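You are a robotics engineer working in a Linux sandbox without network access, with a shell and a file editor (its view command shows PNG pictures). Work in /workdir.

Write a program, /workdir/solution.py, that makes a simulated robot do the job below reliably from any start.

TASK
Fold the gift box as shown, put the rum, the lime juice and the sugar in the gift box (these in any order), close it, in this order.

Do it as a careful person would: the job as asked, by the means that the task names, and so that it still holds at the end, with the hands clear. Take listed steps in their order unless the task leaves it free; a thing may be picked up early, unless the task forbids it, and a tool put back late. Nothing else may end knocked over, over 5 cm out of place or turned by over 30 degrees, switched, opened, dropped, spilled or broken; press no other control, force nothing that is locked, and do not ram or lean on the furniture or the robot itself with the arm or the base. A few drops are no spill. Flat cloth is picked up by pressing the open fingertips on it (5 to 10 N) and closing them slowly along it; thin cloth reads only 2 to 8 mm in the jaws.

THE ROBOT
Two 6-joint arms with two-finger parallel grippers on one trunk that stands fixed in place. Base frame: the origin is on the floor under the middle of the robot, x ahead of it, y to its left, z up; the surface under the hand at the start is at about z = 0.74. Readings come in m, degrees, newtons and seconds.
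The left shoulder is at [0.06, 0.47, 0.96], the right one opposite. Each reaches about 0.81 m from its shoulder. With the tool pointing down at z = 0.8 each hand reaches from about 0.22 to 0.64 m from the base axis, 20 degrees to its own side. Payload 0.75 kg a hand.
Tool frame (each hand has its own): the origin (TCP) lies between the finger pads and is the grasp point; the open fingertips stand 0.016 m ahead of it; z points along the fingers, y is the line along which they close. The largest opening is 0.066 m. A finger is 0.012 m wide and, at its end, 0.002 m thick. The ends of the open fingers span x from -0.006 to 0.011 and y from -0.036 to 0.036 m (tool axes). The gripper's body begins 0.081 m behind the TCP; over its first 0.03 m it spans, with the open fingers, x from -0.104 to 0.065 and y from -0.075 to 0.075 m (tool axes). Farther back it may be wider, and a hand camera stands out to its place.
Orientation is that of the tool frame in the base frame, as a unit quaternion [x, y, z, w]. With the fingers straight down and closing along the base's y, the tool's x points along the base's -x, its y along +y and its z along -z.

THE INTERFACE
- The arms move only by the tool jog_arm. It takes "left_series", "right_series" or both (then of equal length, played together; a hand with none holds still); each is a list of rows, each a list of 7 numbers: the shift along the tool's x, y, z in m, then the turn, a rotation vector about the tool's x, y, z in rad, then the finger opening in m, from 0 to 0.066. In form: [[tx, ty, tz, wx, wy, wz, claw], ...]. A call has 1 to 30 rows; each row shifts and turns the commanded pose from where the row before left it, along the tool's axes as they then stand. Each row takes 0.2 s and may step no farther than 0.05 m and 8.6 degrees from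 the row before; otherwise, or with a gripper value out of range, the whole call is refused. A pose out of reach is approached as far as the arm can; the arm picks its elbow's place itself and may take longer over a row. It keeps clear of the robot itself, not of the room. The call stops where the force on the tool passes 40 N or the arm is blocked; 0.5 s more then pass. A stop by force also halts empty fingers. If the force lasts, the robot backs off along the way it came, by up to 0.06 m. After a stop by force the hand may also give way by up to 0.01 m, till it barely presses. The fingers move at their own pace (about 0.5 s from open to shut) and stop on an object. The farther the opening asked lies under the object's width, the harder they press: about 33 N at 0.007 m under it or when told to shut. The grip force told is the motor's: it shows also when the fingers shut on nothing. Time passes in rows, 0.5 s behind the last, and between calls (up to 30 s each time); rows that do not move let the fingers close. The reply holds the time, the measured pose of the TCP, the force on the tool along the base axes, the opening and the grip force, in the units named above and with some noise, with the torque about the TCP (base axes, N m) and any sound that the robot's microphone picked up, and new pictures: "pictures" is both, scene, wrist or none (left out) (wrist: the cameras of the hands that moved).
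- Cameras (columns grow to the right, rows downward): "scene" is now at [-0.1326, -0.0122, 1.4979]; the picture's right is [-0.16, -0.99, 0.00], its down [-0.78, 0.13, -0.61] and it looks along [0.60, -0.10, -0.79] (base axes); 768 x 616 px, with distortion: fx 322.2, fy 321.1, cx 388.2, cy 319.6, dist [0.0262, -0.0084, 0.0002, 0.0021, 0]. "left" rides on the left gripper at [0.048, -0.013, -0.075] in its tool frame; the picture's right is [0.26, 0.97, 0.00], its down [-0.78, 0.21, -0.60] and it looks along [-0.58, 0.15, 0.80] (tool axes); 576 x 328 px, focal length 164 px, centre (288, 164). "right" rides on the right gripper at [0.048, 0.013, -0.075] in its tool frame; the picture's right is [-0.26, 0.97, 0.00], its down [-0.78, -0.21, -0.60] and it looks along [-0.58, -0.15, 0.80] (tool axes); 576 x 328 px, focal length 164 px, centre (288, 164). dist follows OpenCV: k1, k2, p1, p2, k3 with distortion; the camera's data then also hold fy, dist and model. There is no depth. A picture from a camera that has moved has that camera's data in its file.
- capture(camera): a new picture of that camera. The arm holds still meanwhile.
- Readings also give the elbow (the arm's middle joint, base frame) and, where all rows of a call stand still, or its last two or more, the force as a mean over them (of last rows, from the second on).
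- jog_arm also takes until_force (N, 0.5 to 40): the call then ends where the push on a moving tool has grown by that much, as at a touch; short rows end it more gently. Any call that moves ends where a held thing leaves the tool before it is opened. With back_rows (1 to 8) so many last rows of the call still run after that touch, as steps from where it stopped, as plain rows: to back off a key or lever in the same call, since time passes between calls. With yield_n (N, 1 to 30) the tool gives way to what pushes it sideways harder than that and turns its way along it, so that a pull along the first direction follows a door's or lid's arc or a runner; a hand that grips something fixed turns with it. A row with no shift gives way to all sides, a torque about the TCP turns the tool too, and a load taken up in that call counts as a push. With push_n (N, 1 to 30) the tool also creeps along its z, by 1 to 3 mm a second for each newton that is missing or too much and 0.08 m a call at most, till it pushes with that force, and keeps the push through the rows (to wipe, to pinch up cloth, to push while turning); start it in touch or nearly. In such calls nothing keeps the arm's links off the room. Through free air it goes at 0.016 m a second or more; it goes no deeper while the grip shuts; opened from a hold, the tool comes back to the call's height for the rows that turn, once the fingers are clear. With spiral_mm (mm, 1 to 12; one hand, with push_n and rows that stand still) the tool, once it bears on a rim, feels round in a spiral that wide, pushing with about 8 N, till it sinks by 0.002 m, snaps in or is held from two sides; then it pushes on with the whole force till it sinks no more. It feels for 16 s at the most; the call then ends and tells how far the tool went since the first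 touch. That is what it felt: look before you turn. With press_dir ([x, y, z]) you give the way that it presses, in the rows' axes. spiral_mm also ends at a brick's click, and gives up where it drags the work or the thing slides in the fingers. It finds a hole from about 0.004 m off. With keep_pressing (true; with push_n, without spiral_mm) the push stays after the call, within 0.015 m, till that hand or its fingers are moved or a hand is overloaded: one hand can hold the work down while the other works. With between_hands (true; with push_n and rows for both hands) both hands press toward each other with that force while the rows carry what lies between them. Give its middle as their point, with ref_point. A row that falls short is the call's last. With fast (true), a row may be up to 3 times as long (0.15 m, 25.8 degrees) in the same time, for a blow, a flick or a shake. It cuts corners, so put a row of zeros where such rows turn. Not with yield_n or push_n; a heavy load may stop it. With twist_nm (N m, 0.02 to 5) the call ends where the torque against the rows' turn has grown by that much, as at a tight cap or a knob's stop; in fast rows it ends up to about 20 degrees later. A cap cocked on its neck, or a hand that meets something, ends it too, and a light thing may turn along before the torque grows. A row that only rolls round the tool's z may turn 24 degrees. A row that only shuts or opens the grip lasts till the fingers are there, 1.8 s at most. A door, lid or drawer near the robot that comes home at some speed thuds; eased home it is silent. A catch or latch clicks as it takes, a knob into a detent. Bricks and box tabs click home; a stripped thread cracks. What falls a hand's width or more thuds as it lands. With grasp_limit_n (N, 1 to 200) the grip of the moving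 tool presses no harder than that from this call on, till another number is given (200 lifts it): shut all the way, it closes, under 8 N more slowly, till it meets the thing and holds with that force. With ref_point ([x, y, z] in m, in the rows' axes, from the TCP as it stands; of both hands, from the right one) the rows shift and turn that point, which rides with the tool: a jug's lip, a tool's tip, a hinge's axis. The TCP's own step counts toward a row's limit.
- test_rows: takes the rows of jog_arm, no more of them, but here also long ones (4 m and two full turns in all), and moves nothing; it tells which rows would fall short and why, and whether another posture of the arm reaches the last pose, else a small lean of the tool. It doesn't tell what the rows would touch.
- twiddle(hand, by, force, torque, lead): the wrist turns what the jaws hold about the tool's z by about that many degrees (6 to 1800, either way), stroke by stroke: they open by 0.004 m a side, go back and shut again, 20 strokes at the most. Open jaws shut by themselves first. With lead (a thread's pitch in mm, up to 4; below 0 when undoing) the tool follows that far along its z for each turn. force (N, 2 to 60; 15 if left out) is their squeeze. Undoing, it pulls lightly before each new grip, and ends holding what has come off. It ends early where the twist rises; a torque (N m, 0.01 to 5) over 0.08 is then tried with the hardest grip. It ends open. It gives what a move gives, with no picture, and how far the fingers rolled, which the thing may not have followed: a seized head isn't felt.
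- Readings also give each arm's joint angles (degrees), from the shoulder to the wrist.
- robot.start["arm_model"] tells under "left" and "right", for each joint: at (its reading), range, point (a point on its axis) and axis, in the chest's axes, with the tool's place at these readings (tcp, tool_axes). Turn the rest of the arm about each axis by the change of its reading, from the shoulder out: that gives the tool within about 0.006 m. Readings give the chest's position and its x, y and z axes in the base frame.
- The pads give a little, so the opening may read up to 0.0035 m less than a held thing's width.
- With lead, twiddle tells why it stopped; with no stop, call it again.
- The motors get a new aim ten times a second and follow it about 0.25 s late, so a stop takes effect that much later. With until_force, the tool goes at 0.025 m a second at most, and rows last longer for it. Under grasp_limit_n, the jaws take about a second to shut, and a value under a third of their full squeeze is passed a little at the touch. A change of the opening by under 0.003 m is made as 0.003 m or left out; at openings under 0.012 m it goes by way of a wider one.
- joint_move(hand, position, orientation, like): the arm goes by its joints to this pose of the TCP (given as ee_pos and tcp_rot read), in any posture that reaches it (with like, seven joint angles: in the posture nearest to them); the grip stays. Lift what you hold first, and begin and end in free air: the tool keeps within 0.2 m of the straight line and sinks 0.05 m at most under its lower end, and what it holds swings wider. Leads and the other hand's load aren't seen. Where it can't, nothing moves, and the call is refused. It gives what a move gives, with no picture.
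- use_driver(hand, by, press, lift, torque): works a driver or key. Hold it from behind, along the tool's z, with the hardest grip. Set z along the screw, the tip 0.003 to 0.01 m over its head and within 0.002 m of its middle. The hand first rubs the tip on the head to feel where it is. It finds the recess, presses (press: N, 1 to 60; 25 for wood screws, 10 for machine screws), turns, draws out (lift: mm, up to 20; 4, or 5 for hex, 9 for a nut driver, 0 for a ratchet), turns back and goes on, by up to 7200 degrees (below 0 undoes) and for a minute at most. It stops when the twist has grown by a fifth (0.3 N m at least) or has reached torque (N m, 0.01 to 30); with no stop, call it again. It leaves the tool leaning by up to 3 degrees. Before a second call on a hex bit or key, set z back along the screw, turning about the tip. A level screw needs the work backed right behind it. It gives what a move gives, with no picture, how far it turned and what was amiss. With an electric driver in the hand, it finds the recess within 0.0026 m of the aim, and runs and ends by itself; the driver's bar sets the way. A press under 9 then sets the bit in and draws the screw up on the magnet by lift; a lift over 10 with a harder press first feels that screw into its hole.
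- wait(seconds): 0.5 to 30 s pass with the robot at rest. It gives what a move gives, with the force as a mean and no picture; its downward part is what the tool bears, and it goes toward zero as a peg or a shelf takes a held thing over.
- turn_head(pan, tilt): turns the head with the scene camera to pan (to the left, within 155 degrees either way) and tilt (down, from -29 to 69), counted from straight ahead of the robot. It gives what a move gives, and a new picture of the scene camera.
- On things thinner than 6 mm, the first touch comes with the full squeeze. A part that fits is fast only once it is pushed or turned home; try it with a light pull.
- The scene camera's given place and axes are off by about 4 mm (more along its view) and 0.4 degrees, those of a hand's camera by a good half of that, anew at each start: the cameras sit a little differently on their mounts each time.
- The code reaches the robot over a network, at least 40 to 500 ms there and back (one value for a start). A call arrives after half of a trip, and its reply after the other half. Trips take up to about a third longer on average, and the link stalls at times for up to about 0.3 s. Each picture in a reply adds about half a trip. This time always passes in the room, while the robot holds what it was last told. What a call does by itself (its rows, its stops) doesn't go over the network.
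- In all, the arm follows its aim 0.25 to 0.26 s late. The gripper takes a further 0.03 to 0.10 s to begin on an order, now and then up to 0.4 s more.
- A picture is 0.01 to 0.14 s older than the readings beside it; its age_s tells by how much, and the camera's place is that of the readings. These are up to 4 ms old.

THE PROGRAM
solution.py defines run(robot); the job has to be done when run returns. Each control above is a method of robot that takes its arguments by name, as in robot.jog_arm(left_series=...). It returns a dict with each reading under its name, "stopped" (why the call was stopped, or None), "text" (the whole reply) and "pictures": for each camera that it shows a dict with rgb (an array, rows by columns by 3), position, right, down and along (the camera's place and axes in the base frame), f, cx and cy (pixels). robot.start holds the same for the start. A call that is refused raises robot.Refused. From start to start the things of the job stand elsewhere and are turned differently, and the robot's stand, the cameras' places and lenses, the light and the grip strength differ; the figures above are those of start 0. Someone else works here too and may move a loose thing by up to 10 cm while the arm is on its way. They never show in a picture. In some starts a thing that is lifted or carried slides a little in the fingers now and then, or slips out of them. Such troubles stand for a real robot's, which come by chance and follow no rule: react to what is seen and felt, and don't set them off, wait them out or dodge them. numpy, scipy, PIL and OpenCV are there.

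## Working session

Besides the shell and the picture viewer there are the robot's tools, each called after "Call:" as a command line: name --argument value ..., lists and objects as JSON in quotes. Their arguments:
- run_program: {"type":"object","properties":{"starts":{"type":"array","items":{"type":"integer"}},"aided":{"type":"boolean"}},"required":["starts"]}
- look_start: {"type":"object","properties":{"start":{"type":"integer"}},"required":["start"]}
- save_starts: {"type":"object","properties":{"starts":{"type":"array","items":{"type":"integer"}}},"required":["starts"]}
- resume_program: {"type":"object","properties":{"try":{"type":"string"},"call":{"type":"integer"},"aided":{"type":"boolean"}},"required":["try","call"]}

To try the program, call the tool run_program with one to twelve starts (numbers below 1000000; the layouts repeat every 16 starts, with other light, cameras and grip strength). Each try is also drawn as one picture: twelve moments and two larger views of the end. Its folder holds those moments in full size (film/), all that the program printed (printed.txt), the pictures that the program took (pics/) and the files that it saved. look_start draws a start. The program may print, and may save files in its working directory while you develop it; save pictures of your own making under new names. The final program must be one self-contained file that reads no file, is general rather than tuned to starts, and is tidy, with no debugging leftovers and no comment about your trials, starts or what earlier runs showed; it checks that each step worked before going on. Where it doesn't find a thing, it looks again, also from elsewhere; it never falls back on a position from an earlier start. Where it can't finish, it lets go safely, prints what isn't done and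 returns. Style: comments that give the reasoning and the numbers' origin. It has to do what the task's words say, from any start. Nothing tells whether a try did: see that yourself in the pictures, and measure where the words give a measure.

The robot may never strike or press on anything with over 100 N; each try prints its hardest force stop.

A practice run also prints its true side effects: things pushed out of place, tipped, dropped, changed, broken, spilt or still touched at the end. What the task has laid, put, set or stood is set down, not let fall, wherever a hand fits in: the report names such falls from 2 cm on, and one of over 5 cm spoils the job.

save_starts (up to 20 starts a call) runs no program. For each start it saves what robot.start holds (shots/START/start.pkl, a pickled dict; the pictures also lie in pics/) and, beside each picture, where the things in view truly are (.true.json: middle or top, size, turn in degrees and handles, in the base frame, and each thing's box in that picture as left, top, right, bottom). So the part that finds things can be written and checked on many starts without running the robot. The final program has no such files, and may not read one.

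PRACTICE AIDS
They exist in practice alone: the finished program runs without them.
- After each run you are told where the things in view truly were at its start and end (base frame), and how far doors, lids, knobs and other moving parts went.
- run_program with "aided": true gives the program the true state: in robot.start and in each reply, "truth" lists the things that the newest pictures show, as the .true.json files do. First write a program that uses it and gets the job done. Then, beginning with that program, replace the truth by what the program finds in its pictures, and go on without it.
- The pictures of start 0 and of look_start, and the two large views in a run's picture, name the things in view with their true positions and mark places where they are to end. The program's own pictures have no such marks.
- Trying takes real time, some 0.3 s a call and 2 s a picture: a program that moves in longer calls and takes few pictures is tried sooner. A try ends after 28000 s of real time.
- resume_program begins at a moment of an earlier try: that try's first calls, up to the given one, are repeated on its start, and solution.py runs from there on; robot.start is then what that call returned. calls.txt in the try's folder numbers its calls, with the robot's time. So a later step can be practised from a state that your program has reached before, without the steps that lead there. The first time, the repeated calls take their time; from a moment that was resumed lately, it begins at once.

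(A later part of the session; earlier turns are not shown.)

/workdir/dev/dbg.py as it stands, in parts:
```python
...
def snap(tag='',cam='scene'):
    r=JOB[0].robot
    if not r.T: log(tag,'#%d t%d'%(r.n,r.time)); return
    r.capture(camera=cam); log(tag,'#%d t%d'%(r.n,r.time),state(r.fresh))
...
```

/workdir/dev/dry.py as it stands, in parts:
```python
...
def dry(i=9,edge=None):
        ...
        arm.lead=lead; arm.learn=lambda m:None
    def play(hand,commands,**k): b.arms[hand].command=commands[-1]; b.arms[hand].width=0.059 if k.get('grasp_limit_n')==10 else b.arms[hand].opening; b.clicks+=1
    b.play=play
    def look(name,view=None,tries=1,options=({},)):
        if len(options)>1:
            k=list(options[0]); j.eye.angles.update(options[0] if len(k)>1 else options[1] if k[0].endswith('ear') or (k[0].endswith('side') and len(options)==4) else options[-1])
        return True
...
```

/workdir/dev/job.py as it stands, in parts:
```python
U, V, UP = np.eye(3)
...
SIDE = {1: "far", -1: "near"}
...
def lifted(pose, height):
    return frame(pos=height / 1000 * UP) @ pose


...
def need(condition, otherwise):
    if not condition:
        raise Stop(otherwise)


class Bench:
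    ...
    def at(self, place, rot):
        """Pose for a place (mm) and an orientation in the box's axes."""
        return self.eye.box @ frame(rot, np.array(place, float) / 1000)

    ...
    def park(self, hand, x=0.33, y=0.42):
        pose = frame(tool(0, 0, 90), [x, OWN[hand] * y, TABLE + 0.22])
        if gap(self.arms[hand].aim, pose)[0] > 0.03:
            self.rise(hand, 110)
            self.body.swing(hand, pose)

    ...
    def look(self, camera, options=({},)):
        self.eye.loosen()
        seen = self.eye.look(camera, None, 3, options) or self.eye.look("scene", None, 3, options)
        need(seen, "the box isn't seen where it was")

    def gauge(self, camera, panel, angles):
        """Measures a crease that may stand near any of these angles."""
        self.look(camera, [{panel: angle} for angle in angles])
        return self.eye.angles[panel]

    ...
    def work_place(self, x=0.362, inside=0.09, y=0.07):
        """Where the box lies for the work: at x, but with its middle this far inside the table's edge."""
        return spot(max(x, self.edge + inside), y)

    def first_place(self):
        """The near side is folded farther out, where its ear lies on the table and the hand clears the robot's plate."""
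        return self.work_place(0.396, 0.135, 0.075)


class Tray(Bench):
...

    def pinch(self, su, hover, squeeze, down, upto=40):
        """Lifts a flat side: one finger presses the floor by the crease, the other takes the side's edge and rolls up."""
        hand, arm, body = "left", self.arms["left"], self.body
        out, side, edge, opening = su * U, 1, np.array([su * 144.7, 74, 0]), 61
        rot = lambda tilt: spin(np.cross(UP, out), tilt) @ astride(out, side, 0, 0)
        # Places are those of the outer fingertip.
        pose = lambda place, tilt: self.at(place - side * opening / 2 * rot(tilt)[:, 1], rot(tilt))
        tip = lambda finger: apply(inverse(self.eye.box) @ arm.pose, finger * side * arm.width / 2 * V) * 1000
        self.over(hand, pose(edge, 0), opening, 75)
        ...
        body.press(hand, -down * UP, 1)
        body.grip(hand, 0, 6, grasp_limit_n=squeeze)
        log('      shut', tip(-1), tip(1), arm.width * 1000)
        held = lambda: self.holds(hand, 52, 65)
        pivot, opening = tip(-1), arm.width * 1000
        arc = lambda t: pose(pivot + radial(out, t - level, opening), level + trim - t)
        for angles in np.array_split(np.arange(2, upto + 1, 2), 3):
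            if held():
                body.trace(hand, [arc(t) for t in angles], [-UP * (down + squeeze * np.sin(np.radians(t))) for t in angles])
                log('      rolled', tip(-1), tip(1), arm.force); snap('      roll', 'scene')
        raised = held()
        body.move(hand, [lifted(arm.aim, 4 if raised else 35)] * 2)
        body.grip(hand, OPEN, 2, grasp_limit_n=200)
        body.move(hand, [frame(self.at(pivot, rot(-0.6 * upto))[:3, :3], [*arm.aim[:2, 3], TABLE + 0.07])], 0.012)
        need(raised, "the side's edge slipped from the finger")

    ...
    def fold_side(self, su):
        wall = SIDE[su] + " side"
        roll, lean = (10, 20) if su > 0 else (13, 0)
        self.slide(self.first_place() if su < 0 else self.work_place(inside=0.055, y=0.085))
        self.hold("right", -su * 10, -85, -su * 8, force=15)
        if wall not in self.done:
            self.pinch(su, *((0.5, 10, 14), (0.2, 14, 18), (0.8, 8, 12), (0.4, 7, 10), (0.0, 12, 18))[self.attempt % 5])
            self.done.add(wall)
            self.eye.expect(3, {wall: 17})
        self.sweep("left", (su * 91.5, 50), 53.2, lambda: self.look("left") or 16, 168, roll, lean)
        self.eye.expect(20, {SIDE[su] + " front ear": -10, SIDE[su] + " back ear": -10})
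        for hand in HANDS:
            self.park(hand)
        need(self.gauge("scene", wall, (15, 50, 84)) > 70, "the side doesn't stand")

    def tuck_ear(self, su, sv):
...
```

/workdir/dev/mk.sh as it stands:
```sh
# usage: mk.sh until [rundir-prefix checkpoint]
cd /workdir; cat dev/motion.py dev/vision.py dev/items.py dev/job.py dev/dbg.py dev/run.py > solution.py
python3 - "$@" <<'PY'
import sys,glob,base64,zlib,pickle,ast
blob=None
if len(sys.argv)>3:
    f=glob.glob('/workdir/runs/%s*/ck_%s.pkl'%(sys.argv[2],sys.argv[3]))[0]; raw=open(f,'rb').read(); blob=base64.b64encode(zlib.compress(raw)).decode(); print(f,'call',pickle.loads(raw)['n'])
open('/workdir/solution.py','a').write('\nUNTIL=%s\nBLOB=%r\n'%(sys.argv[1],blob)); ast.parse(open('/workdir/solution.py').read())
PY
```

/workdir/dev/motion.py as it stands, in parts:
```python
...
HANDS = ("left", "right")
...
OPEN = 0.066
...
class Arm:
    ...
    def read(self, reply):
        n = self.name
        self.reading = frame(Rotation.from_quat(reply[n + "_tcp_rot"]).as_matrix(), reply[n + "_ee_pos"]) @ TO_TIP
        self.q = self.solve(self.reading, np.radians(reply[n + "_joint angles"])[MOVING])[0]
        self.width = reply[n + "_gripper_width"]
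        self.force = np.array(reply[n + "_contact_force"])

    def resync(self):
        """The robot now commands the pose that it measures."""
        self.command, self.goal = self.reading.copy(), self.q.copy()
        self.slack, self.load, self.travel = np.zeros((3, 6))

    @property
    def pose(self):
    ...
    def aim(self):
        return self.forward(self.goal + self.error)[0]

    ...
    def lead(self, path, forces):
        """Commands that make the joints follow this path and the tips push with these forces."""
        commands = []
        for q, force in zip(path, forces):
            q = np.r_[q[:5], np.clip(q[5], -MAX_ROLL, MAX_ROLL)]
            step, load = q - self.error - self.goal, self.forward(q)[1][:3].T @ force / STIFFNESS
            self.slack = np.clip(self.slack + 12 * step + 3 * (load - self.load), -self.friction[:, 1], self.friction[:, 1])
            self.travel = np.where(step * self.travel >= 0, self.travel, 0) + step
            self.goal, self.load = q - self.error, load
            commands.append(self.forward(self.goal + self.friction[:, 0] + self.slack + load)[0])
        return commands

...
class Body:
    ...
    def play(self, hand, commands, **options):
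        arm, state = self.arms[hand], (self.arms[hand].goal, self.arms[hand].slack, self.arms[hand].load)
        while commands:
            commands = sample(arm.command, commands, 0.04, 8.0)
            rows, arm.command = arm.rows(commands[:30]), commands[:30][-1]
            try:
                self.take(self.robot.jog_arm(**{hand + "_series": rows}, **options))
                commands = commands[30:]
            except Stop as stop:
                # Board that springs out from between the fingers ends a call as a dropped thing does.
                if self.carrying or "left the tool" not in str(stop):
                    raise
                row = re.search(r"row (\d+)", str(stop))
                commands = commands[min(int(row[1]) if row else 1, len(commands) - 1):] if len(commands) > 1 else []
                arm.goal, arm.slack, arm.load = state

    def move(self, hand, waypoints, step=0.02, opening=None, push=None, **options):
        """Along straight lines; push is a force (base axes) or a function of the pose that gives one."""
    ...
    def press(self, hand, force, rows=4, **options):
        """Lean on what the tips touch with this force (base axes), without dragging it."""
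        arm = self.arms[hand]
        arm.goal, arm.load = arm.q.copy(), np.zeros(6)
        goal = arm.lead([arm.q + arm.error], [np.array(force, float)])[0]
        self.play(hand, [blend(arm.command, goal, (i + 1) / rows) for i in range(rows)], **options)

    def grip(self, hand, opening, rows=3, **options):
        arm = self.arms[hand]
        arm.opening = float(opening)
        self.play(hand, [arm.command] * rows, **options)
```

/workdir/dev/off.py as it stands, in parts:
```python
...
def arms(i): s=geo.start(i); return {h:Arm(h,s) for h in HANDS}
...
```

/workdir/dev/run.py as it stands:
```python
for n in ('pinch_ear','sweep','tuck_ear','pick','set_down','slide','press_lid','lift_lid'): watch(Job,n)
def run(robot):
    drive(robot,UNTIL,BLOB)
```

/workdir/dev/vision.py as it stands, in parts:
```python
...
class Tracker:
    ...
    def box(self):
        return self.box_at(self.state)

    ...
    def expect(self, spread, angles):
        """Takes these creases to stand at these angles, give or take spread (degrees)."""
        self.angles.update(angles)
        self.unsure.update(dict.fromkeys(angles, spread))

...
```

Call:
run_program --starts '[9,0,5,2]' --aided true

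```text
start 9: the program crashed; ended at 0 s after 0 calls; force stops 0; side effects: none; picture: runs/079_start9/film.png
truly, at the start (base frame, m): gift box middle [0.406, 0.096, 0.741], turned 180.0 degrees; rum middle [0.667, 0.404, 0.751], turned 123.0 degrees; gift box inside top [0.405, 0.094, 0.743], turned 180.0 degrees; lime juice middle [0.609, -0.444, 0.75], turned 69.0 degrees; sugar middle [0.325, -0.393, 0.751], turned -136.0 degrees; gift box front wall middle [0.406, 0.219, 0.741], turned to -0.0 degrees (shut 90.0, open 0.0); gift box wall top middle [0.407, 0.249, 0.741], turned to -0.0 degrees (shut 90.0, open 0.0); gift box right front ear middle [0.288, 0.219, 0.741], turned to -0.0 degrees (shut 90.0, open 0.0); gift box inner wall middle [0.407, 0.278, 0.741], turned to -0.0 degrees (shut 90.0, open 0.0); gift box right side middle [0.287, 0.097, 0.741], turned to 0.0 degrees (shut 90.0, open 0.0); gift box left front ear middle [0.524, 0.217, 0.741], turned to -0.0 degrees (shut 90.0, open 0.0); gift box right lid wing middle [0.296, -0.148, 0.741], turned to 0.0 degrees (shut 90.0, open 0.0); gift box left side middle [0.524, 0.095, 0.741], turned to 0.0 degrees (shut 90.0, open 0.0); gift box lid middle [0.404, -0.145, 0.741], turned to 0.0 degrees (shut 90.0, open 0.0); gift box right back ear middle [0.287, -0.026, 0.741], turned to 0.0 degrees (shut 90.0, open 0.0); gift box back wall middle [0.405, -0.027, 0.741], turned to -0.0 degrees (shut 90.0, open 0.0)
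truly, at the end (base frame, m): gift box middle [0.406, 0.096, 0.741], turned 180.0 degrees; rum middle [0.667, 0.404, 0.751], turned 123.0 degrees; gift box inside top [0.405, 0.094, 0.743], turned 180.0 degrees; lime juice middle [0.609, -0.444, 0.75], turned 69.0 degrees; sugar middle [0.325, -0.393, 0.751], turned -136.0 degrees; gift box front wall middle [0.406, 0.219, 0.741], turned to -0.0 degrees (shut 90.0, open 0.0); gift box wall top middle [0.407, 0.249, 0.741], turned to -0.0 degrees (shut 90.0, open 0.0); gift box right front ear middle [0.288, 0.219, 0.741], turned to -0.0 degrees (shut 90.0, open 0.0); gift box inner wall middle [0.407, 0.278, 0.741], turned to -0.0 degrees (shut 90.0, open 0.0); gift box right side middle [0.287, 0.097, 0.741], turned to 0.0 degrees (shut 90.0, open 0.0); gift box left front ear middle [0.524, 0.217, 0.741], turned to -0.0 degrees (shut 90.0, open 0.0); gift box right lid wing middle [0.296, -0.148, 0.741], turned to 0.0 degrees (shut 90.0, open 0.0); gift box left side middle [0.524, 0.095, 0.741], turned to 0.0 degrees (shut 90.0, open 0.0); gift box lid middle [0.404, -0.145, 0.741], turned to 0.0 degrees (shut 90.0, open 0.0); gift box right back ear middle [0.287, -0.026, 0.741], turned to 0.0 degrees (shut 90.0, open 0.0); gift box back wall middle [0.405, -0.027, 0.741], turned to -0.0 degrees (shut 90.0, open 0.0)
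truly, parts that move: gift box front wall turns from 90 (shut) to 0 (open) degrees: -0 at the start, -0 to -0 on the way, -0 at the end; gift box wall top turns from 90 (shut) to 0 (open) degrees: -0 at the start, -0 to -0 on the way, -0 at the end; gift box right front ear turns from 90 (shut) to 0 (open) degrees: -0 at the start, -0 to -0 on the way, -0 at the end; gift box inner wall turns from 90 (shut) to 0 (open) degrees: -0 at the start, -0 to -0 on the way, -0 at the end; gift box right side turns from 90 (shut) to 0 (open) degrees: 0 at the start, 0 to 0 on the way, 0 at the end; gift box left front ear turns from 90 (shut) to 0 (open) degrees: -0 at the start, -0 to -0 on the way, -0 at the end; gift box right lid wing turns from 90 (shut) to 0 (open) degrees: 0 at the start, 0 to 0 on the way, 0 at the end; gift box left side turns from 90 (shut) to 0 (open) degrees: 0 at the start, 0 to 0 on the way, 0 at the end
Traceback (most recent call last):
  File "solution.py", line 1583, in <module>
    for n in ('pinch_ear','sweep','tuck_ear','pick','set_down','slide','press_lid','lift_lid'): watch(Job,n)
                                                                                                ~~~~~^^^^^^^
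  File "solution.py", line 1552, in watch
    f=getattr(cls,name)
AttributeError: type object 'Job' has no attribute 'pinch_ear'

start 0: the program crashed; ended at 0 s after 0 calls; force stops 0; side effects: none; picture: runs/079_start0/film.png
truly, at the start (base frame, m): gift box middle [0.375, -0.069, 0.741], turned -167.0 degrees; rum middle [0.313, 0.324, 0.751], turned 140.0 degrees; gift box inside top [0.375, -0.071, 0.743], turned -167.0 degrees; lime juice middle [0.274, -0.44, 0.75], turned -178.0 degrees; sugar middle [0.512, -0.509, 0.751], turned -35.0 degrees; gift box front wall middle [0.347, 0.051, 0.741], turned to -0.0 degrees (shut 90.0, open 0.0); gift box wall top middle [0.34, 0.08, 0.741], turned to -0.0 degrees (shut 90.0, open 0.0); gift box inner wall middle [0.334, 0.108, 0.741], turned to -0.0 degrees (shut 90.0, open 0.0); gift box left front ear middle [0.462, 0.076, 0.741], turned to -0.0 degrees (shut 90.0, open 0.0); gift box right front ear middle [0.232, 0.023, 0.741], turned to -0.0 degrees (shut 90.0, open 0.0); gift box lid flap middle [0.454, -0.415, 0.741], turned to 0.0 degrees (shut 90.0, open 0.0); gift box left side middle [0.49, -0.043, 0.741], turned to 0.0 degrees (shut 90.0, open 0.0); gift box right side middle [0.259, -0.096, 0.741], turned to 0.0 degrees (shut 90.0, open 0.0); gift box right lid wing middle [0.324, -0.332, 0.741], turned to 0.0 degrees (shut 90.0, open 0.0); gift box lid middle [0.429, -0.305, 0.741], turned to 0.0 degrees (shut 90.0, open 0.0); gift box back wall middle [0.402, -0.19, 0.741], turned to -0.0 degrees (shut 90.0, open 0.0)
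truly, at the end (base frame, m): gift box middle [0.375, -0.069, 0.741], turned -167.0 degrees; rum middle [0.313, 0.324, 0.751], turned 140.0 degrees; gift box inside top [0.375, -0.071, 0.743], turned -167.0 degrees; lime juice middle [0.274, -0.44, 0.75], turned -178.0 degrees; sugar middle [0.512, -0.509, 0.751], turned -35.0 degrees; gift box front wall middle [0.347, 0.051, 0.741], turned to -0.0 degrees (shut 90.0, open 0.0); gift box wall top middle [0.34, 0.08, 0.741], turned to -0.0 degrees (shut 90.0, open 0.0); gift box inner wall middle [0.334, 0.108, 0.741], turned to -0.0 degrees (shut 90.0, open 0.0); gift box left front ear middle [0.462, 0.076, 0.741], turned to -0.0 degrees (shut 90.0, open 0.0); gift box right front ear middle [0.232, 0.023, 0.741], turned to -0.0 degrees (shut 90.0, open 0.0); gift box lid flap middle [0.454, -0.415, 0.741], turned to 0.0 degrees (shut 90.0, open 0.0); gift box left side middle [0.49, -0.043, 0.741], turned to 0.0 degrees (shut 90.0, open 0.0); gift box right side middle [0.259, -0.096, 0.741], turned to 0.0 degrees (shut 90.0, open 0.0); gift box right lid wing middle [0.324, -0.332, 0.741], turned to 0.0 degrees (shut 90.0, open 0.0); gift box lid middle [0.429, -0.305, 0.741], turned to 0.0 degrees (shut 90.0, open 0.0); gift box back wall middle [0.402, -0.19, 0.741], turned to -0.0 degrees (shut 90.0, open 0.0)
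truly, parts that move: gift box front wall turns from 90 (shut) to 0 (open) degrees: -0 at the start, -0 to -0 on the way, -0 at the end; gift box wall top turns from 90 (shut) to 0 (open) degrees: -0 at the start, -0 to -0 on the way, -0 at the end; gift box inner wall turns from 90 (shut) to 0 (open) degrees: -0 at the start, -0 to -0 on the way, -0 at the end; gift box left front ear turns from 90 (shut) to 0 (open) degrees: -0 at the start, -0 to -0 on the way, -0 at the end; gift box right front ear turns from 90 (shut) to 0 (open) degrees: -0 at the start, -0 to -0 on the way, -0 at the end; gift box lid flap turns from 90 (shut) to 0 (open) degrees: 0 at the start, 0 to 0 on the way, 0 at the end; gift box left side turns from 90 (shut) to 0 (open) degrees: 0 at the start, 0 to 0 on the way, 0 at the end; gift box right side turns from 90 (shut) to 0 (open) degrees: 0 at the start, 0 to 0 on the way, 0 at the end
Traceback (most recent call last):
  File "solution.py", line 1583, in <module>
    for n in ('pinch_ear','sweep','tuck_ear','pick','set_down','slide','press_lid','lift_lid'): watch(Job,n)
                                                                                                ~~~~~^^^^^^^
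  File "solution.py", line 1552, in watch
    f=getattr(cls,name)
AttributeError: type object 'Job' has no attribute 'pinch_ear'

start 5: the program crashed; ended at 0 s after 0 calls; force stops 0; side effects: none; picture: runs/079_start5/film.png
truly, at the start (base frame, m): gift box middle [0.308, 0.027, 0.741], turned 162.0 degrees; rum middle [0.582, 0.317, 0.751], turned -109.0 degrees; gift box inside top [0.308, 0.026, 0.743], turned 162.0 degrees; lime juice middle [0.564, -0.332, 0.75], turned -9.0 degrees; sugar middle [0.34, -0.358, 0.751], turned -97.0 degrees; gift box front wall middle [0.347, 0.144, 0.741], turned to -0.0 degrees (shut 90.0, open 0.0); gift box left lid wing middle [0.333, -0.239, 0.741], turned to 0.0 degrees (shut 90.0, open 0.0); gift box wall top middle [0.357, 0.172, 0.741], turned to -0.0 degrees (shut 90.0, open 0.0); gift box inner wall middle [0.366, 0.2, 0.741], turned to -0.0 degrees (shut 90.0, open 0.0); gift box right front ear middle [0.235, 0.181, 0.741], turned to -0.0 degrees (shut 90.0, open 0.0); gift box left front ear middle [0.459, 0.106, 0.741], turned to -0.0 degrees (shut 90.0, open 0.0); gift box left back ear middle [0.382, -0.126, 0.741], turned to 0.0 degrees (shut 90.0, open 0.0); gift box lid middle [0.232, -0.202, 0.741], turned to 0.0 degrees (shut 90.0, open 0.0); gift box right side middle [0.196, 0.064, 0.741], turned to 0.0 degrees (shut 90.0, open 0.0); gift box left side middle [0.42, -0.01, 0.741], turned to 0.0 degrees (shut 90.0, open 0.0); gift box lid flap middle [0.196, -0.309, 0.741], turned to 0.0 degrees (shut 90.0, open 0.0)
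truly, at the end (base frame, m): gift box middle [0.308, 0.027, 0.741], turned 162.0 degrees; rum middle [0.582, 0.317, 0.751], turned -109.0 degrees; gift box inside top [0.308, 0.026, 0.743], turned 162.0 degrees; lime juice middle [0.564, -0.332, 0.75], turned -9.0 degrees; sugar middle [0.34, -0.358, 0.751], turned -97.0 degrees; gift box front wall middle [0.347, 0.144, 0.741], turned to -0.0 degrees (shut 90.0, open 0.0); gift box left lid wing middle [0.333, -0.239, 0.741], turned to 0.0 degrees (shut 90.0, open 0.0); gift box wall top middle [0.357, 0.172, 0.741], turned to -0.0 degrees (shut 90.0, open 0.0); gift box inner wall middle [0.366, 0.2, 0.741], turned to -0.0 degrees (shut 90.0, open 0.0); gift box right front ear middle [0.235, 0.181, 0.741], turned to -0.0 degrees (shut 90.0, open 0.0); gift box left front ear middle [0.459, 0.106, 0.741], turned to -0.0 degrees (shut 90.0, open 0.0); gift box left back ear middle [0.382, -0.126, 0.741], turned to 0.0 degrees (shut 90.0, open 0.0); gift box lid middle [0.232, -0.202, 0.741], turned to 0.0 degrees (shut 90.0, open 0.0); gift box right side middle [0.196, 0.064, 0.741], turned to 0.0 degrees (shut 90.0, open 0.0); gift box left side middle [0.42, -0.01, 0.741], turned to 0.0 degrees (shut 90.0, open 0.0); gift box lid flap middle [0.196, -0.309, 0.741], turned to 0.0 degrees (shut 90.0, open 0.0)
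truly, parts that move: gift box front wall turns from 90 (shut) to 0 (open) degrees: -0 at the start, -0 to -0 on the way, -0 at the end; gift box left lid wing turns from 90 (shut) to 0 (open) degrees: 0 at the start, 0 to 0 on the way, 0 at the end; gift box wall top turns from 90 (shut) to 0 (open) degrees: -0 at the start, -0 to -0 on the way, -0 at the end; gift box inner wall turns from 90 (shut) to 0 (open) degrees: -0 at the start, -0 to -0 on the way, -0 at the end; gift box right front ear turns from 90 (shut) to 0 (open) degrees: -0 at the start, -0 to -0 on the way, -0 at the end; gift box left front ear turns from 90 (shut) to 0 (open) degrees: -0 at the start, -0 to -0 on the way, -0 at the end; gift box left back ear turns from 90 (shut) to 0 (open) degrees: 0 at the start, 0 to 0 on the way, 0 at the end; gift box lid turns from 90 (shut) to 0 (open) degrees: 0 at the start, 0 to 0 on the way, 0 at the end
Traceback (most recent call last):
  File "solution.py", line 1583, in <module>
    for n in ('pinch_ear','sweep','tuck_ear','pick','set_down','slide','press_lid','lift_lid'): watch(Job,n)
                                                                                                ~~~~~^^^^^^^
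  File "solution.py", line 1552, in watch
    f=getattr(cls,name)
AttributeError: type object 'Job' has no attribute 'pinch_ear'

start 2: the program crashed; ended at 0 s after 0 calls; force stops 0; side effects: none; picture: runs/079_start2/film.png
truly, at the start (base frame, m): gift box middle [0.467, 0.046, 0.741], turned -170.0 degrees; rum middle [0.461, 0.421, 0.751], turned 130.0 degrees; gift box inside top [0.467, 0.044, 0.743], turned -170.0 degrees; lime juice middle [0.501, -0.428, 0.75], turned -160.0 degrees; sugar middle [0.352, -0.358, 0.751], turned 93.0 degrees; gift box right front ear middle [0.329, 0.146, 0.741], turned to -0.0 degrees (shut 90.0, open 0.0); gift box right lid wing middle [0.403, -0.214, 0.741], turned to 0.0 degrees (shut 90.0, open 0.0); gift box right side middle [0.351, 0.025, 0.741], turned to 0.0 degrees (shut 90.0, open 0.0); gift box right back ear middle [0.372, -0.096, 0.741], turned to 0.0 degrees (shut 90.0, open 0.0); gift box lid middle [0.509, -0.192, 0.741], turned to 0.0 degrees (shut 90.0, open 0.0); gift box front wall middle [0.446, 0.167, 0.741], turned to -0.0 degrees (shut 90.0, open 0.0); gift box wall top middle [0.44, 0.196, 0.741], turned to -0.0 degrees (shut 90.0, open 0.0); gift box inner wall middle [0.435, 0.225, 0.741], turned to -0.0 degrees (shut 90.0, open 0.0); gift box lid flap middle [0.528, -0.304, 0.741], turned to 0.0 degrees (shut 90.0, open 0.0); gift box back wall middle [0.488, -0.076, 0.741], turned to -0.0 degrees (shut 90.0, open 0.0); gift box left lid wing middle [0.616, -0.177, 0.741], turned to 0.0 degrees (shut 90.0, open 0.0)
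truly, at the end (base frame, m): gift box middle [0.467, 0.046, 0.741], turned -170.0 degrees; rum middle [0.461, 0.421, 0.751], turned 130.0 degrees; gift box inside top [0.467, 0.044, 0.743], turned -170.0 degrees; lime juice middle [0.501, -0.428, 0.75], turned -160.0 degrees; sugar middle [0.352, -0.358, 0.751], turned 93.0 degrees; gift box right front ear middle [0.329, 0.146, 0.741], turned to -0.0 degrees (shut 90.0, open 0.0); gift box right lid wing middle [0.403, -0.214, 0.741], turned to 0.0 degrees (shut 90.0, open 0.0); gift box right side middle [0.351, 0.025, 0.741], turned to 0.0 degrees (shut 90.0, open 0.0); gift box right back ear middle [0.372, -0.096, 0.741], turned to 0.0 degrees (shut 90.0, open 0.0); gift box lid middle [0.509, -0.192, 0.741], turned to 0.0 degrees (shut 90.0, open 0.0); gift box front wall middle [0.446, 0.167, 0.741], turned to -0.0 degrees (shut 90.0, open 0.0); gift box wall top middle [0.44, 0.196, 0.741], turned to -0.0 degrees (shut 90.0, open 0.0); gift box inner wall middle [0.435, 0.225, 0.741], turned to -0.0 degrees (shut 90.0, open 0.0); gift box lid flap middle [0.528, -0.304, 0.741], turned to 0.0 degrees (shut 90.0, open 0.0); gift box back wall middle [0.488, -0.076, 0.741], turned to -0.0 degrees (shut 90.0, open 0.0); gift box left lid wing middle [0.616, -0.177, 0.741], turned to 0.0 degrees (shut 90.0, open 0.0)
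truly, parts that move: gift box right front ear turns from 90 (shut) to 0 (open) degrees: -0 at the start, -0 to -0 on the way, -0 at the end; gift box right lid wing turns from 90 (shut) to 0 (open) degrees: 0 at the start, 0 to 0 on the way, 0 at the end; gift box right side turns from 90 (shut) to 0 (open) degrees: 0 at the start, 0 to 0 on the way, 0 at the end; gift box right back ear turns from 90 (shut) to 0 (open) degrees: 0 at the start, 0 to 0 on the way, 0 at the end; gift box lid turns from 90 (shut) to 0 (open) degrees: 0 at the start, 0 to 0 on the way, 0 at the end; gift box front wall turns from 90 (shut) to 0 (open) degrees: -0 at the start, -0 to -0 on the way, -0 at the end; gift box wall top turns from 90 (shut) to 0 (open) degrees: -0 at the start, -0 to -0 on the way, -0 at the end; gift box inner wall turns from 90 (shut) to 0 (open) degrees: -0 at the start, -0 to -0 on the way, -0 at the end
Traceback (most recent call last):
  File "solution.py", line 1583, in <module>
    for n in ('pinch_ear','sweep','tuck_ear','pick','set_down','slide','press_lid','lift_lid'): watch(Job,n)
                                                                                                ~~~~~^^^^^^^
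  File "solution.py", line 1552, in watch
    f=getattr(cls,name)
AttributeError: type object 'Job' has no attribute 'pinch_ear'
```

```bash
cd /workdir; sed -i "s/'pinch_ear'/'pinch'/" dev/run.py; echo 'python3 -c "import runpy; runpy.run_path(\"/workdir/solution.py\")" && python3 -m pyflakes solution.py 2>/dev/null | grep -i undefined' >> dev/mk.sh; sh dev/mk.sh 4; echo ok
```

```text
ok
```

Call:
run_program --starts '[0,5]' --aided true

```text
start 0: the program ran to its end; ended at 587 s after 287 calls; force stops 1, the hardest at 40 N; side effects: none; picture: runs/080_start0/film.png
truly, at the start (base frame, m): gift box middle [0.375, -0.069, 0.741], turned -167.0 degrees; rum middle [0.313, 0.324, 0.751], turned 140.0 degrees; gift box inside top [0.375, -0.071, 0.743], turned -167.0 degrees; lime juice middle [0.274, -0.44, 0.75], turned -178.0 degrees; sugar middle [0.512, -0.509, 0.751], turned -35.0 degrees; gift box front wall middle [0.347, 0.051, 0.741], turned to -0.0 degrees (shut 90.0, open 0.0); gift box wall top middle [0.34, 0.08, 0.741], turned to -0.0 degrees (shut 90.0, open 0.0); gift box inner wall middle [0.334, 0.108, 0.741], turned to -0.0 degrees (shut 90.0, open 0.0); gift box left front ear middle [0.462, 0.076, 0.741], turned to -0.0 degrees (shut 90.0, open 0.0); gift box right front ear middle [0.232, 0.023, 0.741], turned to -0.0 degrees (shut 90.0, open 0.0); gift box lid flap middle [0.454, -0.415, 0.741], turned to 0.0 degrees (shut 90.0, open 0.0); gift box left side middle [0.49, -0.043, 0.741], turned to 0.0 degrees (shut 90.0, open 0.0); gift box right side middle [0.259, -0.096, 0.741], turned to 0.0 degrees (shut 90.0, open 0.0); gift box right lid wing middle [0.324, -0.332, 0.741], turned to 0.0 degrees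 (shut 90.0, open 0.0); gift box lid middle [0.429, -0.305, 0.741], turned to 0.0 degrees (shut 90.0, open 0.0); gift box back wall middle [0.402, -0.19, 0.741], turned to -0.0 degrees (shut 90.0, open 0.0)
truly, at the end (base frame, m): gift box middle [0.402, 0.063, 0.741], turned 178.0 degrees; rum middle [0.322, 0.438, 0.751], turned 139.0 degrees; gift box inside top [0.402, 0.061, 0.743], turned 178.0 degrees; lime juice middle [0.32, -0.514, 0.75], turned -179.0 degrees; sugar middle [0.512, -0.509, 0.751], turned -35.0 degrees; gift box lid flap middle [0.387, -0.292, 0.742], turned to 0.3 degrees (shut 90.0, open 0.0); gift box inner wall middle [0.41, 0.245, 0.742], turned to -0.0 degrees (shut 90.0, open 0.0); gift box right front ear middle [0.298, 0.182, 0.77], turned to -44.4 degrees (shut 90.0, open 0.0); gift box wall top middle [0.409, 0.216, 0.742], turned to 0.3 degrees (shut 90.0, open 0.0); gift box front wall middle [0.408, 0.186, 0.742], turned to 0.2 degrees (shut 90.0, open 0.0); gift box right lid wing middle [0.284, -0.177, 0.742], turned to 0.2 degrees (shut 90.0, open 0.0); gift box lid middle [0.392, -0.178, 0.741], turned to 0.0 degrees (shut 90.0, open 0.0); gift box left lid wing middle [0.5, -0.186, 0.742], turned to 0.4 degrees (shut 90.0, open 0.0); gift box left front ear middle [0.526, 0.18, 0.742], turned to 0.0 degrees (shut 90.0, open 0.0); gift box right side middle [0.314, 0.067, 0.768], turned to 95.9 degrees (shut 90.0, open 0.0); gift box right back ear middle [0.289, -0.047, 0.77], turned to -44.5 degrees (shut 90.0, open 0.0)
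truly, parts that move: gift box front wall turns from 90 (shut) to 0 (open) degrees: -0 at the start, -0.1 to 0.5 on the way, 0.2 at the end; gift box wall top turns from 90 (shut) to 0 (open) degrees: -0 at the start, -0 to 0.4 on the way, 0.3 at the end; gift box inner wall turns from 90 (shut) to 0 (open) degrees: -0 at the start, -0 to -0 on the way, -0 at the end; gift box left front ear turns from 90 (shut) to 0 (open) degrees: -0 at the start, -0 to -0 on the way, 0 at the end; gift box right front ear turns from 90 (shut) to 0 (open) degrees: -0 at the start, -78.8 to 0.1 on the way, -44.4 at the end; gift box lid flap turns from 90 (shut) to 0 (open) degrees: 0 at the start, 0 to 0.4 on the way, 0.3 at the end; gift box left side turns from 90 (shut) to 0 (open) degrees: 0 at the start, 0 to 0.2 on the way, 0.2 at the end; gift box right side turns from 90 (shut) to 0 (open) degrees: 0 at the start, -0.1 to 161.3 on the way, 95.9 at the end
fold the near side: the box isn't seen where it was
fold the near side: the side doesn't stand
fold the near side: the side doesn't stand
fold the near side: the side doesn't stand
fold the near side: stopped in row 20 (left hand): the force on the tool passed its limit at 40 N (the reading
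GAVE UP 3 fold the near side

start 5: the program ran to its end; ended at 630 s after 312 calls; force stops 1, the hardest at 40 N; side effects: none; picture: runs/080_start5/film.png
truly, at the start (base frame, m): gift box middle [0.308, 0.027, 0.741], turned 162.0 degrees; rum middle [0.582, 0.317, 0.751], turned -109.0 degrees; gift box inside top [0.308, 0.026, 0.743], turned 162.0 degrees; lime juice middle [0.564, -0.332, 0.75], turned -9.0 degrees; sugar middle [0.34, -0.358, 0.751], turned -97.0 degrees; gift box front wall middle [0.347, 0.144, 0.741], turned to -0.0 degrees (shut 90.0, open 0.0); gift box left lid wing middle [0.333, -0.239, 0.741], turned to 0.0 degrees (shut 90.0, open 0.0); gift box wall top middle [0.357, 0.172, 0.741], turned to -0.0 degrees (shut 90.0, open 0.0); gift box inner wall middle [0.366, 0.2, 0.741], turned to -0.0 degrees (shut 90.0, open 0.0); gift box right front ear middle [0.235, 0.181, 0.741], turned to -0.0 degrees (shut 90.0, open 0.0); gift box left front ear middle [0.459, 0.106, 0.741], turned to -0.0 degrees (shut 90.0, open 0.0); gift box left back ear middle [0.382, -0.126, 0.741], turned to 0.0 degrees (shut 90.0, open 0.0); gift box lid middle [0.232, -0.202, 0.741], turned to 0.0 degrees (shut 90.0, open 0.0); gift box right side middle [0.196, 0.064, 0.741], turned to 0.0 degrees (shut 90.0, open 0.0); gift box left side middle [0.42, -0.01, 0.741], turned to 0.0 degrees (shut 90.0, open 0.0); gift box lid flap middle [0.196, -0.309, 0.741], turned to 0.0 degrees (shut 90.0, open 0.0)
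truly, at the end (base frame, m): gift box middle [0.405, 0.065, 0.741], turned 178.0 degrees; rum middle [0.531, 0.432, 0.751], turned -107.0 degrees; gift box inside top [0.405, 0.063, 0.743], turned 178.0 degrees; lime juice middle [0.526, -0.486, 0.75], turned -8.0 degrees; sugar middle [0.346, -0.463, 0.751], turned -129.0 degrees; gift box lid flap middle [0.391, -0.289, 0.742], turned to 0.3 degrees (shut 90.0, open 0.0); gift box inner wall middle [0.412, 0.247, 0.742], turned to -0.0 degrees (shut 90.0, open 0.0); gift box right front ear middle [0.3, 0.183, 0.77], turned to -44.4 degrees (shut 90.0, open 0.0); gift box wall top middle [0.411, 0.218, 0.742], turned to 0.2 degrees (shut 90.0, open 0.0); gift box front wall middle [0.41, 0.188, 0.742], turned to 0.3 degrees (shut 90.0, open 0.0); gift box right lid wing middle [0.287, -0.175, 0.742], turned to 0.5 degrees (shut 90.0, open 0.0); gift box lid middle [0.395, -0.176, 0.741], turned to -0.0 degrees (shut 90.0, open 0.0); gift box left front ear middle [0.527, 0.183, 0.742], turned to 0.6 degrees (shut 90.0, open 0.0); gift box left lid wing middle [0.503, -0.184, 0.742], turned to 0.2 degrees (shut 90.0, open 0.0); gift box right side middle [0.316, 0.068, 0.768], turned to 96.0 degrees (shut 90.0, open 0.0); gift box right back ear middle [0.291, -0.045, 0.77], turned to -44.5 degrees (shut 90.0, open 0.0)
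truly, parts that move: gift box front wall turns from 90 (shut) to 0 (open) degrees: -0 at the start, -0.1 to 1 on the way, 0.3 at the end; gift box left lid wing turns from 90 (shut) to 0 (open) degrees: 0 at the start, 0 to 0.3 on the way, 0.2 at the end; gift box wall top turns from 90 (shut) to 0 (open) degrees: -0 at the start, -0 to 0.5 on the way, 0.2 at the end; gift box inner wall turns from 90 (shut) to 0 (open) degrees: -0 at the start, -0 to -0 on the way, -0 at the end; gift box right front ear turns from 90 (shut) to 0 (open) degrees: -0 at the start, -78.9 to 0.1 on the way, -44.4 at the end; gift box left front ear turns from 90 (shut) to 0 (open) degrees: -0 at the start, -0 to 0.9 on the way, 0.6 at the end; gift box left back ear turns from 90 (shut) to 0 (open) degrees: 0 at the start, 0 to 1.2 on the way, 0.8 at the end; gift box lid turns from 90 (shut) to 0 (open) degrees: 0 at the start, -0.4 to 0.1 on the way, -0 at the end
fold the near side: the box isn't seen where it was
fold the near side: the side doesn't stand
fold the near side: the side doesn't stand
fold the near side: the side doesn't stand
fold the near side: stopped in row 16 (left hand): the force on the tool passed its limit at 40 N (the reading
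GAVE UP 3 fold the near side
```

```bash
cd /workdir; for s in 0 5; do echo "#### $s"; sed -n '/== 3/,$p' runs/080_start$s/log.txt | cut -c1-170 | grep -v FAILED | head -48; done
```

```text
#### 0
== 3 fold the near side
      look #94 scene 345 348 1.3 True err [2.4 1.8] -0.6 | box(394 65 742 y3 t0) | est/true 
   after slide  #95 t178 
      look #102 left 58 71 0.7 True err [2.2 1.8] -1.0 | box(395 67 741 y3 t0) | est/true 
      inner [-84.3  75.1   3.7] [-145.5   75.9    3.1]
      outer [-92.2  77.1   6.7] [-152.7   77.4    0.4]
      slid [-83.8  74.7   6.8] [-145.7   75.3    0.6]
      set [-85.1  75.3   3.2] [-146.1   75.3    0.2] 2.6 -0.21 [-5.3  5.2 20.3]
      shut [-85.3  75.5   3.2] [-145.7   75.5    0.3] 60.5
      width left 60.5
      rolled [-85.3  75.8   3.5] [-143.9   75.7   15.2] [-3.9  7.  23.2]
      roll #114 t217 nS16 box(394 66 741 y2 t0)
      width left 59.8
      rolled [-85.2  75.8   3.9] [-138.    75.7   28.9] [-6.2  8.3 27.7]
      roll #116 t220 nS32
      width left 58.4
      rolled [-86.4  75.6   4.4] [-130.7   75.7   38.2] [-8.1 10.9 31.7]
      roll #118 t222 nS45 box(394 66 741 y3 t0)
      width left 55.7
      STOP 119 stopped in row 3 (left hand): the held thing left the tool; the commanded pose is now the 
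   after pinch -1 10 14 #123 t229 nS19 box(395 66 741 y3 t0)
      look #127 left 96 100 0.7 True err [2.5 2.9] -0.8 |  | est/true 
   after sweep left 168 13 0 #135 t256 nS23 box(464 33 742 y-17 t0)
      look #140 scene 44 365 1.4 False err [-74.3  15. ] 19.2 | box(464 33 741 y-17 t0) | est/true nFE -10/0 nBE -10/1 nS 17/23
      look #141 scene 43 365 1.4 False err [-74.3  15. ] 19.2 |  | est/true nFE -10/0 nBE -10/1 nS 17/23
!! fold the near side: the box isn't seen where it was
      look #149 scene 345 355 1.9 True err [3.5 2.1] 0.0 |  | est/true 
      look #163 scene 350 350 2.5 True err [2.  1.9] -0.4 | box(412 66 742 y-4 t0) | est/true 
      look #177 scene 344 344 1.1 True err [2.8 0.7] -0.0 | box(400 71 742 y-2 t0) | est/true 
   after slide  #178 t343 
      look #185 left 92 99 0.7 True err [3.  1.4] -0.1 | box(400 71 741 y-2 t0) | est/true 
   after sweep left 168 13 0 #193 t384 nFE-40 nBE-40 nS88 box(400 70 741 y-2 t0)
      look #198 scene 405 445 1.9 True err [3.3 1.7] -0.5 | box(397 67 742 y-2 t0) | est/true nFE 7/-40 nBE -31/-40 nS 55/88
!! fold the near side: the side doesn't stand
      look #206 scene 384 423 1.6 True err [3.3 1.2] -0.5 |  | est/true nFE 5/-40 nBE -31/-40 nS 58/88
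   after slide  #207 t407 
      look #214 left 48 90 0.8 True err [3.  0.5] -0.6 | box(399 70 741 y-2 t0) | est/true nFE 5/-40 nBE -31/-40 nS 58/88
   after sweep left 168 13 0 #222 t447 nFE-43 nBE-43 nS94 box(399 69 741 y-2 t0)
      look #227 scene 399 436 2.2 True err [3.8 1.6] -0.6 | box(395 65 741 y-2 t0) | est/true nFE -32/-43 nBE -34/-43 nS 58/94
!! fold the near side: the side doesn't stand
      look #235 scene 400 438 0.4 True err [3.7 1.2] -0.6 |  | est/true nFE -32/-43 nBE -34/-43 nS 59/94
   after slide  #236 t470 
      look #243 left 54 104 0.7 True err [ 3.  -0.2] -0.6 | box(396 67 741 y-2 t0) | est/true nFE -33/-43 nBE -34/-43 nS 58/94
   after sweep left 168 13 0 #251 t511 nS96 box(396 66 741 y-2 t0)
      look #256 scene 403 445 1.7 True err [4.  1.5] 0.2 | box(393 64 741 y-3 t0) | est/true nFE 7/-44 nBE -34/-44 nS 55/96
!! fold the near side: the side doesn't stand
      look #264 scene 379 428 1.7 True err [4.  0.9] 0.2 |  | est/true nFE 5/-44 nBE -34/-44 nS 58/96
   after slide  #265 t534 
#### 5
== 3 fold the near side
      look #118 scene 345 351 1.5 True err [2.4 2.7] 0.3 | box(391 71 742 y-2 t0) | est/true 
   after slide  #119 t225 
      look #126 left 59 66 0.6 True err [0.3 2.6] -0.1 | box(393 73 741 y-2 t0) | est/true 
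      inner [-84.2  76.4   3.4] [-145.1   77.4    3. ]
      outer [-93.3  76.4   6.9] [-153.3   77.     0.6]
      slid [-83.7  75.9   6.6] [-145.2   76.7    0.6]
      set [-85.2  76.    3.1] [-146.1   76.8    0.5] 2.2 -0.28 [-4.7  1.6 16.6]
      set [-85.3  76.1   3.2] [-145.9   76.8    0.7] 2.2 -0.18 [-5.6  2.9 21. ]
      shut [-85.5  76.1   3. ] [-145.5   77.1    0.5] 60.0
      width left 60.0
      rolled [-85.3  76.4   3.2] [-143.5   77.5   15. ] [-5.   5.  25.4]
      roll #139 t265 nS16
      width left 59.4
      rolled [-85.2  76.9   3.2] [-137.5   77.9   28.1] [-5.2  9.1 29.5]
      roll #141 t267 nS32
      width left 58.0
      rolled [-85.9  77.    3.5] [-130.    77.8   37.9] [ 1.7  3.9 34.7]
      roll #143 t270 nS46 box(392 73 741 y-2 t0)
      width left 56.0
      STOP 144 stopped in row 3 (left hand): the held thing left the tool; the commanded pose is now the 
   after pinch -1 10 14 #148 t276 nS19 box(393 73 741 y-2 t0)
      look #152 left 99 101 0.5 True err [1.4 3.6] -0.0 |  | est/true 
      REACH 153 left hand out of reach, approached as far as the arm can row 11 (row 11: the arm would meet the robot's body; short by 0.005 m and 0.0 degrees)
   after sweep left 168 13 0 #160 t303 nS17 box(453 46 742 y-15 t0)
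      look #165 scene 58 356 2.7 False err [-64.3  14.3] 13.0 | box(453 46 741 y-15 t0) | est/true nFE -10/0 nBE -10/1
      look #166 scene 57 357 2.7 False err [-64.3  14.3] 13.0 |  | est/true nFE -10/0 nBE -10/1
!! fold the near side: the box isn't seen where it was
      look #174 scene 345 355 1.0 True err [1.9 4.4] 0.4 |  | est/true 
      look #188 scene 340 348 2.3 True err [2.5 3.1] 0.6 | box(407 65 742 y-5 t0) | est/true 
      look #202 scene 339 348 1.2 True err [2.8 3.3] 0.7 | box(400 67 742 y-3 t0) | est/true 
   after slide  #203 t390 
      look #210 left 88 100 1.0 True err [1.9 1.7] 0.5 | box(401 69 741 y-3 t0) | est/true 
   after sweep left 168 13 0 #218 t429 nFE-40 nBE-40 nS89 box(402 69 741 y-4 t0)
      look #223 scene 387 437 1.6 True err [3.6 3.1] 1.1 | box(400 67 742 y-4 t0) | est/true nFE -19/-40 nBE -34/-40 nS 55/89
!! fold the near side: the side doesn't stand
      look #231 scene 368 419 1.7 True err [3.8 3.2] 1.1 |  | est/true nFE -20/-40 nBE -35/-40 nS 59/89
   after slide  #232 t452 
      look #239 left 51 114 0.6 True err [1.7 2.3] 1.1 | box(403 69 741 y-4 t0) | est/true nFE -20/-40 nBE -35/-40 nS 59/89
   after sweep left 168 13 0 #247 t492 nFE-43 nBE-43 nS94
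      look #252 scene 373 425 1.9 True err [3.6 3.4] 1.1 | box(400 66 741 y-4 t0) | est/true nFE 2/-43 nBE -36/-43 nS 59/94
!! fold the near side: the side doesn't stand
      look #260 scene 384 429 0.3 True err [3.5 3.2] 1.1 |  | est/true nFE 3/-43 nBE -36/-43 nS 59/94
   after slide  #261 t515 
      look #268 left 42 91 0.2 True err [2.9 2.4] 1.2 | box(401 67 741 y-4 t0) | est/true nFE 3/-43 nBE -36/-43 nS 59/94
   after sweep left 168 13 0 #276 t555 nS96 box(401 66 741 y-4 t0)
      look #281 scene 370 426 1.9 True err [2.8 3.8] 1.0 | box(400 64 742 y-4 t0) | est/true nFE 3/-44 nBE -36/-44 nS 59/96
!! fold the near side: the side doesn't stand
```

```bash
cd /workdir; python3 - <<'EOF'
s=open('dev/motion.py').read()
s=s.replace("""        self.slack, self.load, self.travel = np.zeros((3, 6))
""","""        self.slack, self.load, self.travel = np.zeros((3, 6))
        self.push = np.zeros(3)
""")
s=s.replace("self.goal, self.load = q - self.error, load","self.goal, self.load, self.push = q - self.error, load, force")
s=s.replace("""        arm, state = self.arms[hand], (self.arms[hand].goal, self.arms[hand].slack, self.arms[hand].load)
        while commands:""","""        arm, other = self.arms[hand], self.arms[HANDS[hand == "left"]]
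        state, pinning = (arm.goal, arm.slack, arm.load, arm.push), other.push
        while commands:""")
s=s.replace("""                arm.goal, arm.slack, arm.load = state
""","""                if pinning.any():
                    self.press(other.name, pinning, 2)
                arm.goal, arm.slack, arm.load, arm.push = state
""")
open('dev/motion.py','w').write(s)
s=open('dev/job.py').read()
s=s.replace("[-UP * (down + squeeze * np.sin(np.radians(t))) for t in angles])\n                log","[-UP * (down + squeeze * np.sin(np.radians(t)) / 2) for t in angles])\n                log")
s=s.replace("; snap('      roll', 'scene')","")
s=s.replace("""        body.move(hand, [lifted(arm.aim, 4 if raised else 35)] * 2)
        body.grip(hand, OPEN, 2, grasp_limit_n=200)
""","""        body.move(hand, [lifted(arm.aim, 5 if raised else 35)] * 2, opening=min(OPEN, arm.width + 0.006), grasp_limit_n=200)
        body.grip(hand, OPEN, 1)
""")
s=s.replace("down, upto=40)","down, upto=44)")
s=s.replace("((0.5, 10, 14), (0.2, 14, 18), (0.8, 8, 12), (0.4, 7, 10), (0.0, 12, 18))","((0.5, 9, 12), (0.2, 12, 15), (0.8, 8, 12), (0.4, 7, 10), (0.0, 12, 15))")
s=s.replace("(10, 20) if su > 0 else (13, 0)","(10, 20) if su > 0 else (8, 0)")
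s=s.replace("""{wall: 17})""","""{wall: 21})""").replace("""self.look("left") or 16""","""self.look("left") or 19""")
s=s.replace("""        self.eye.expect(20, {SIDE[su] + " front ear": -10, SIDE[su] + " back ear": -10})
        for hand in HANDS:
            self.park(hand)
        need(self.gauge("scene", wall, (15, 50, 84)) > 70, "the side doesn't stand")
""","""        self.eye.expect(15, {SIDE[su] + " front ear": -25, SIDE[su] + " back ear": -25})
        self.body.move("left", [self.at([su * 50, 90, 95], self.eye.box[:3, :3].T @ self.arms["left"].aim[:3, :3])])
        need(self.gauge("left", wall, (20, 55, 85)) > 70, "the side doesn't stand")
""")
s=s.replace("self.work_place(0.396, 0.135, 0.075)","self.work_place(0.398, 0.135, 0.075)")
open('dev/job.py','w').write(s)
d=open('dev/dry.py').read().replace("k.get('grasp_limit_n')==10","k.get('grasp_limit_n')==9").replace("options[1] if k[0].endswith('ear') or (k[0].endswith('side') and len(options)==4) else","options[1] if k[0].endswith('ear') else"); open('dev/dry.py','w').write(d)
EOF
python3 dev/dry.py 9 2 | grep -E "side|start"; sh dev/mk.sh 7
```

```text
start 9
fold the near side         hands 61 table 44 plate 15 -card -485 straight 76 J5 31 limit 20 
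fold the far side          hands 34 table 44 plate 90 -card -521 straight 64 J5 20 limit 17 
start 2
fold the near side         hands 61 table 44 plate 45 -card -518 straight 67 J5 30 limit 16 
fold the far side          hands 34 table 44 plate 78 -card -521 straight 64 J5 20 limit 17 
```

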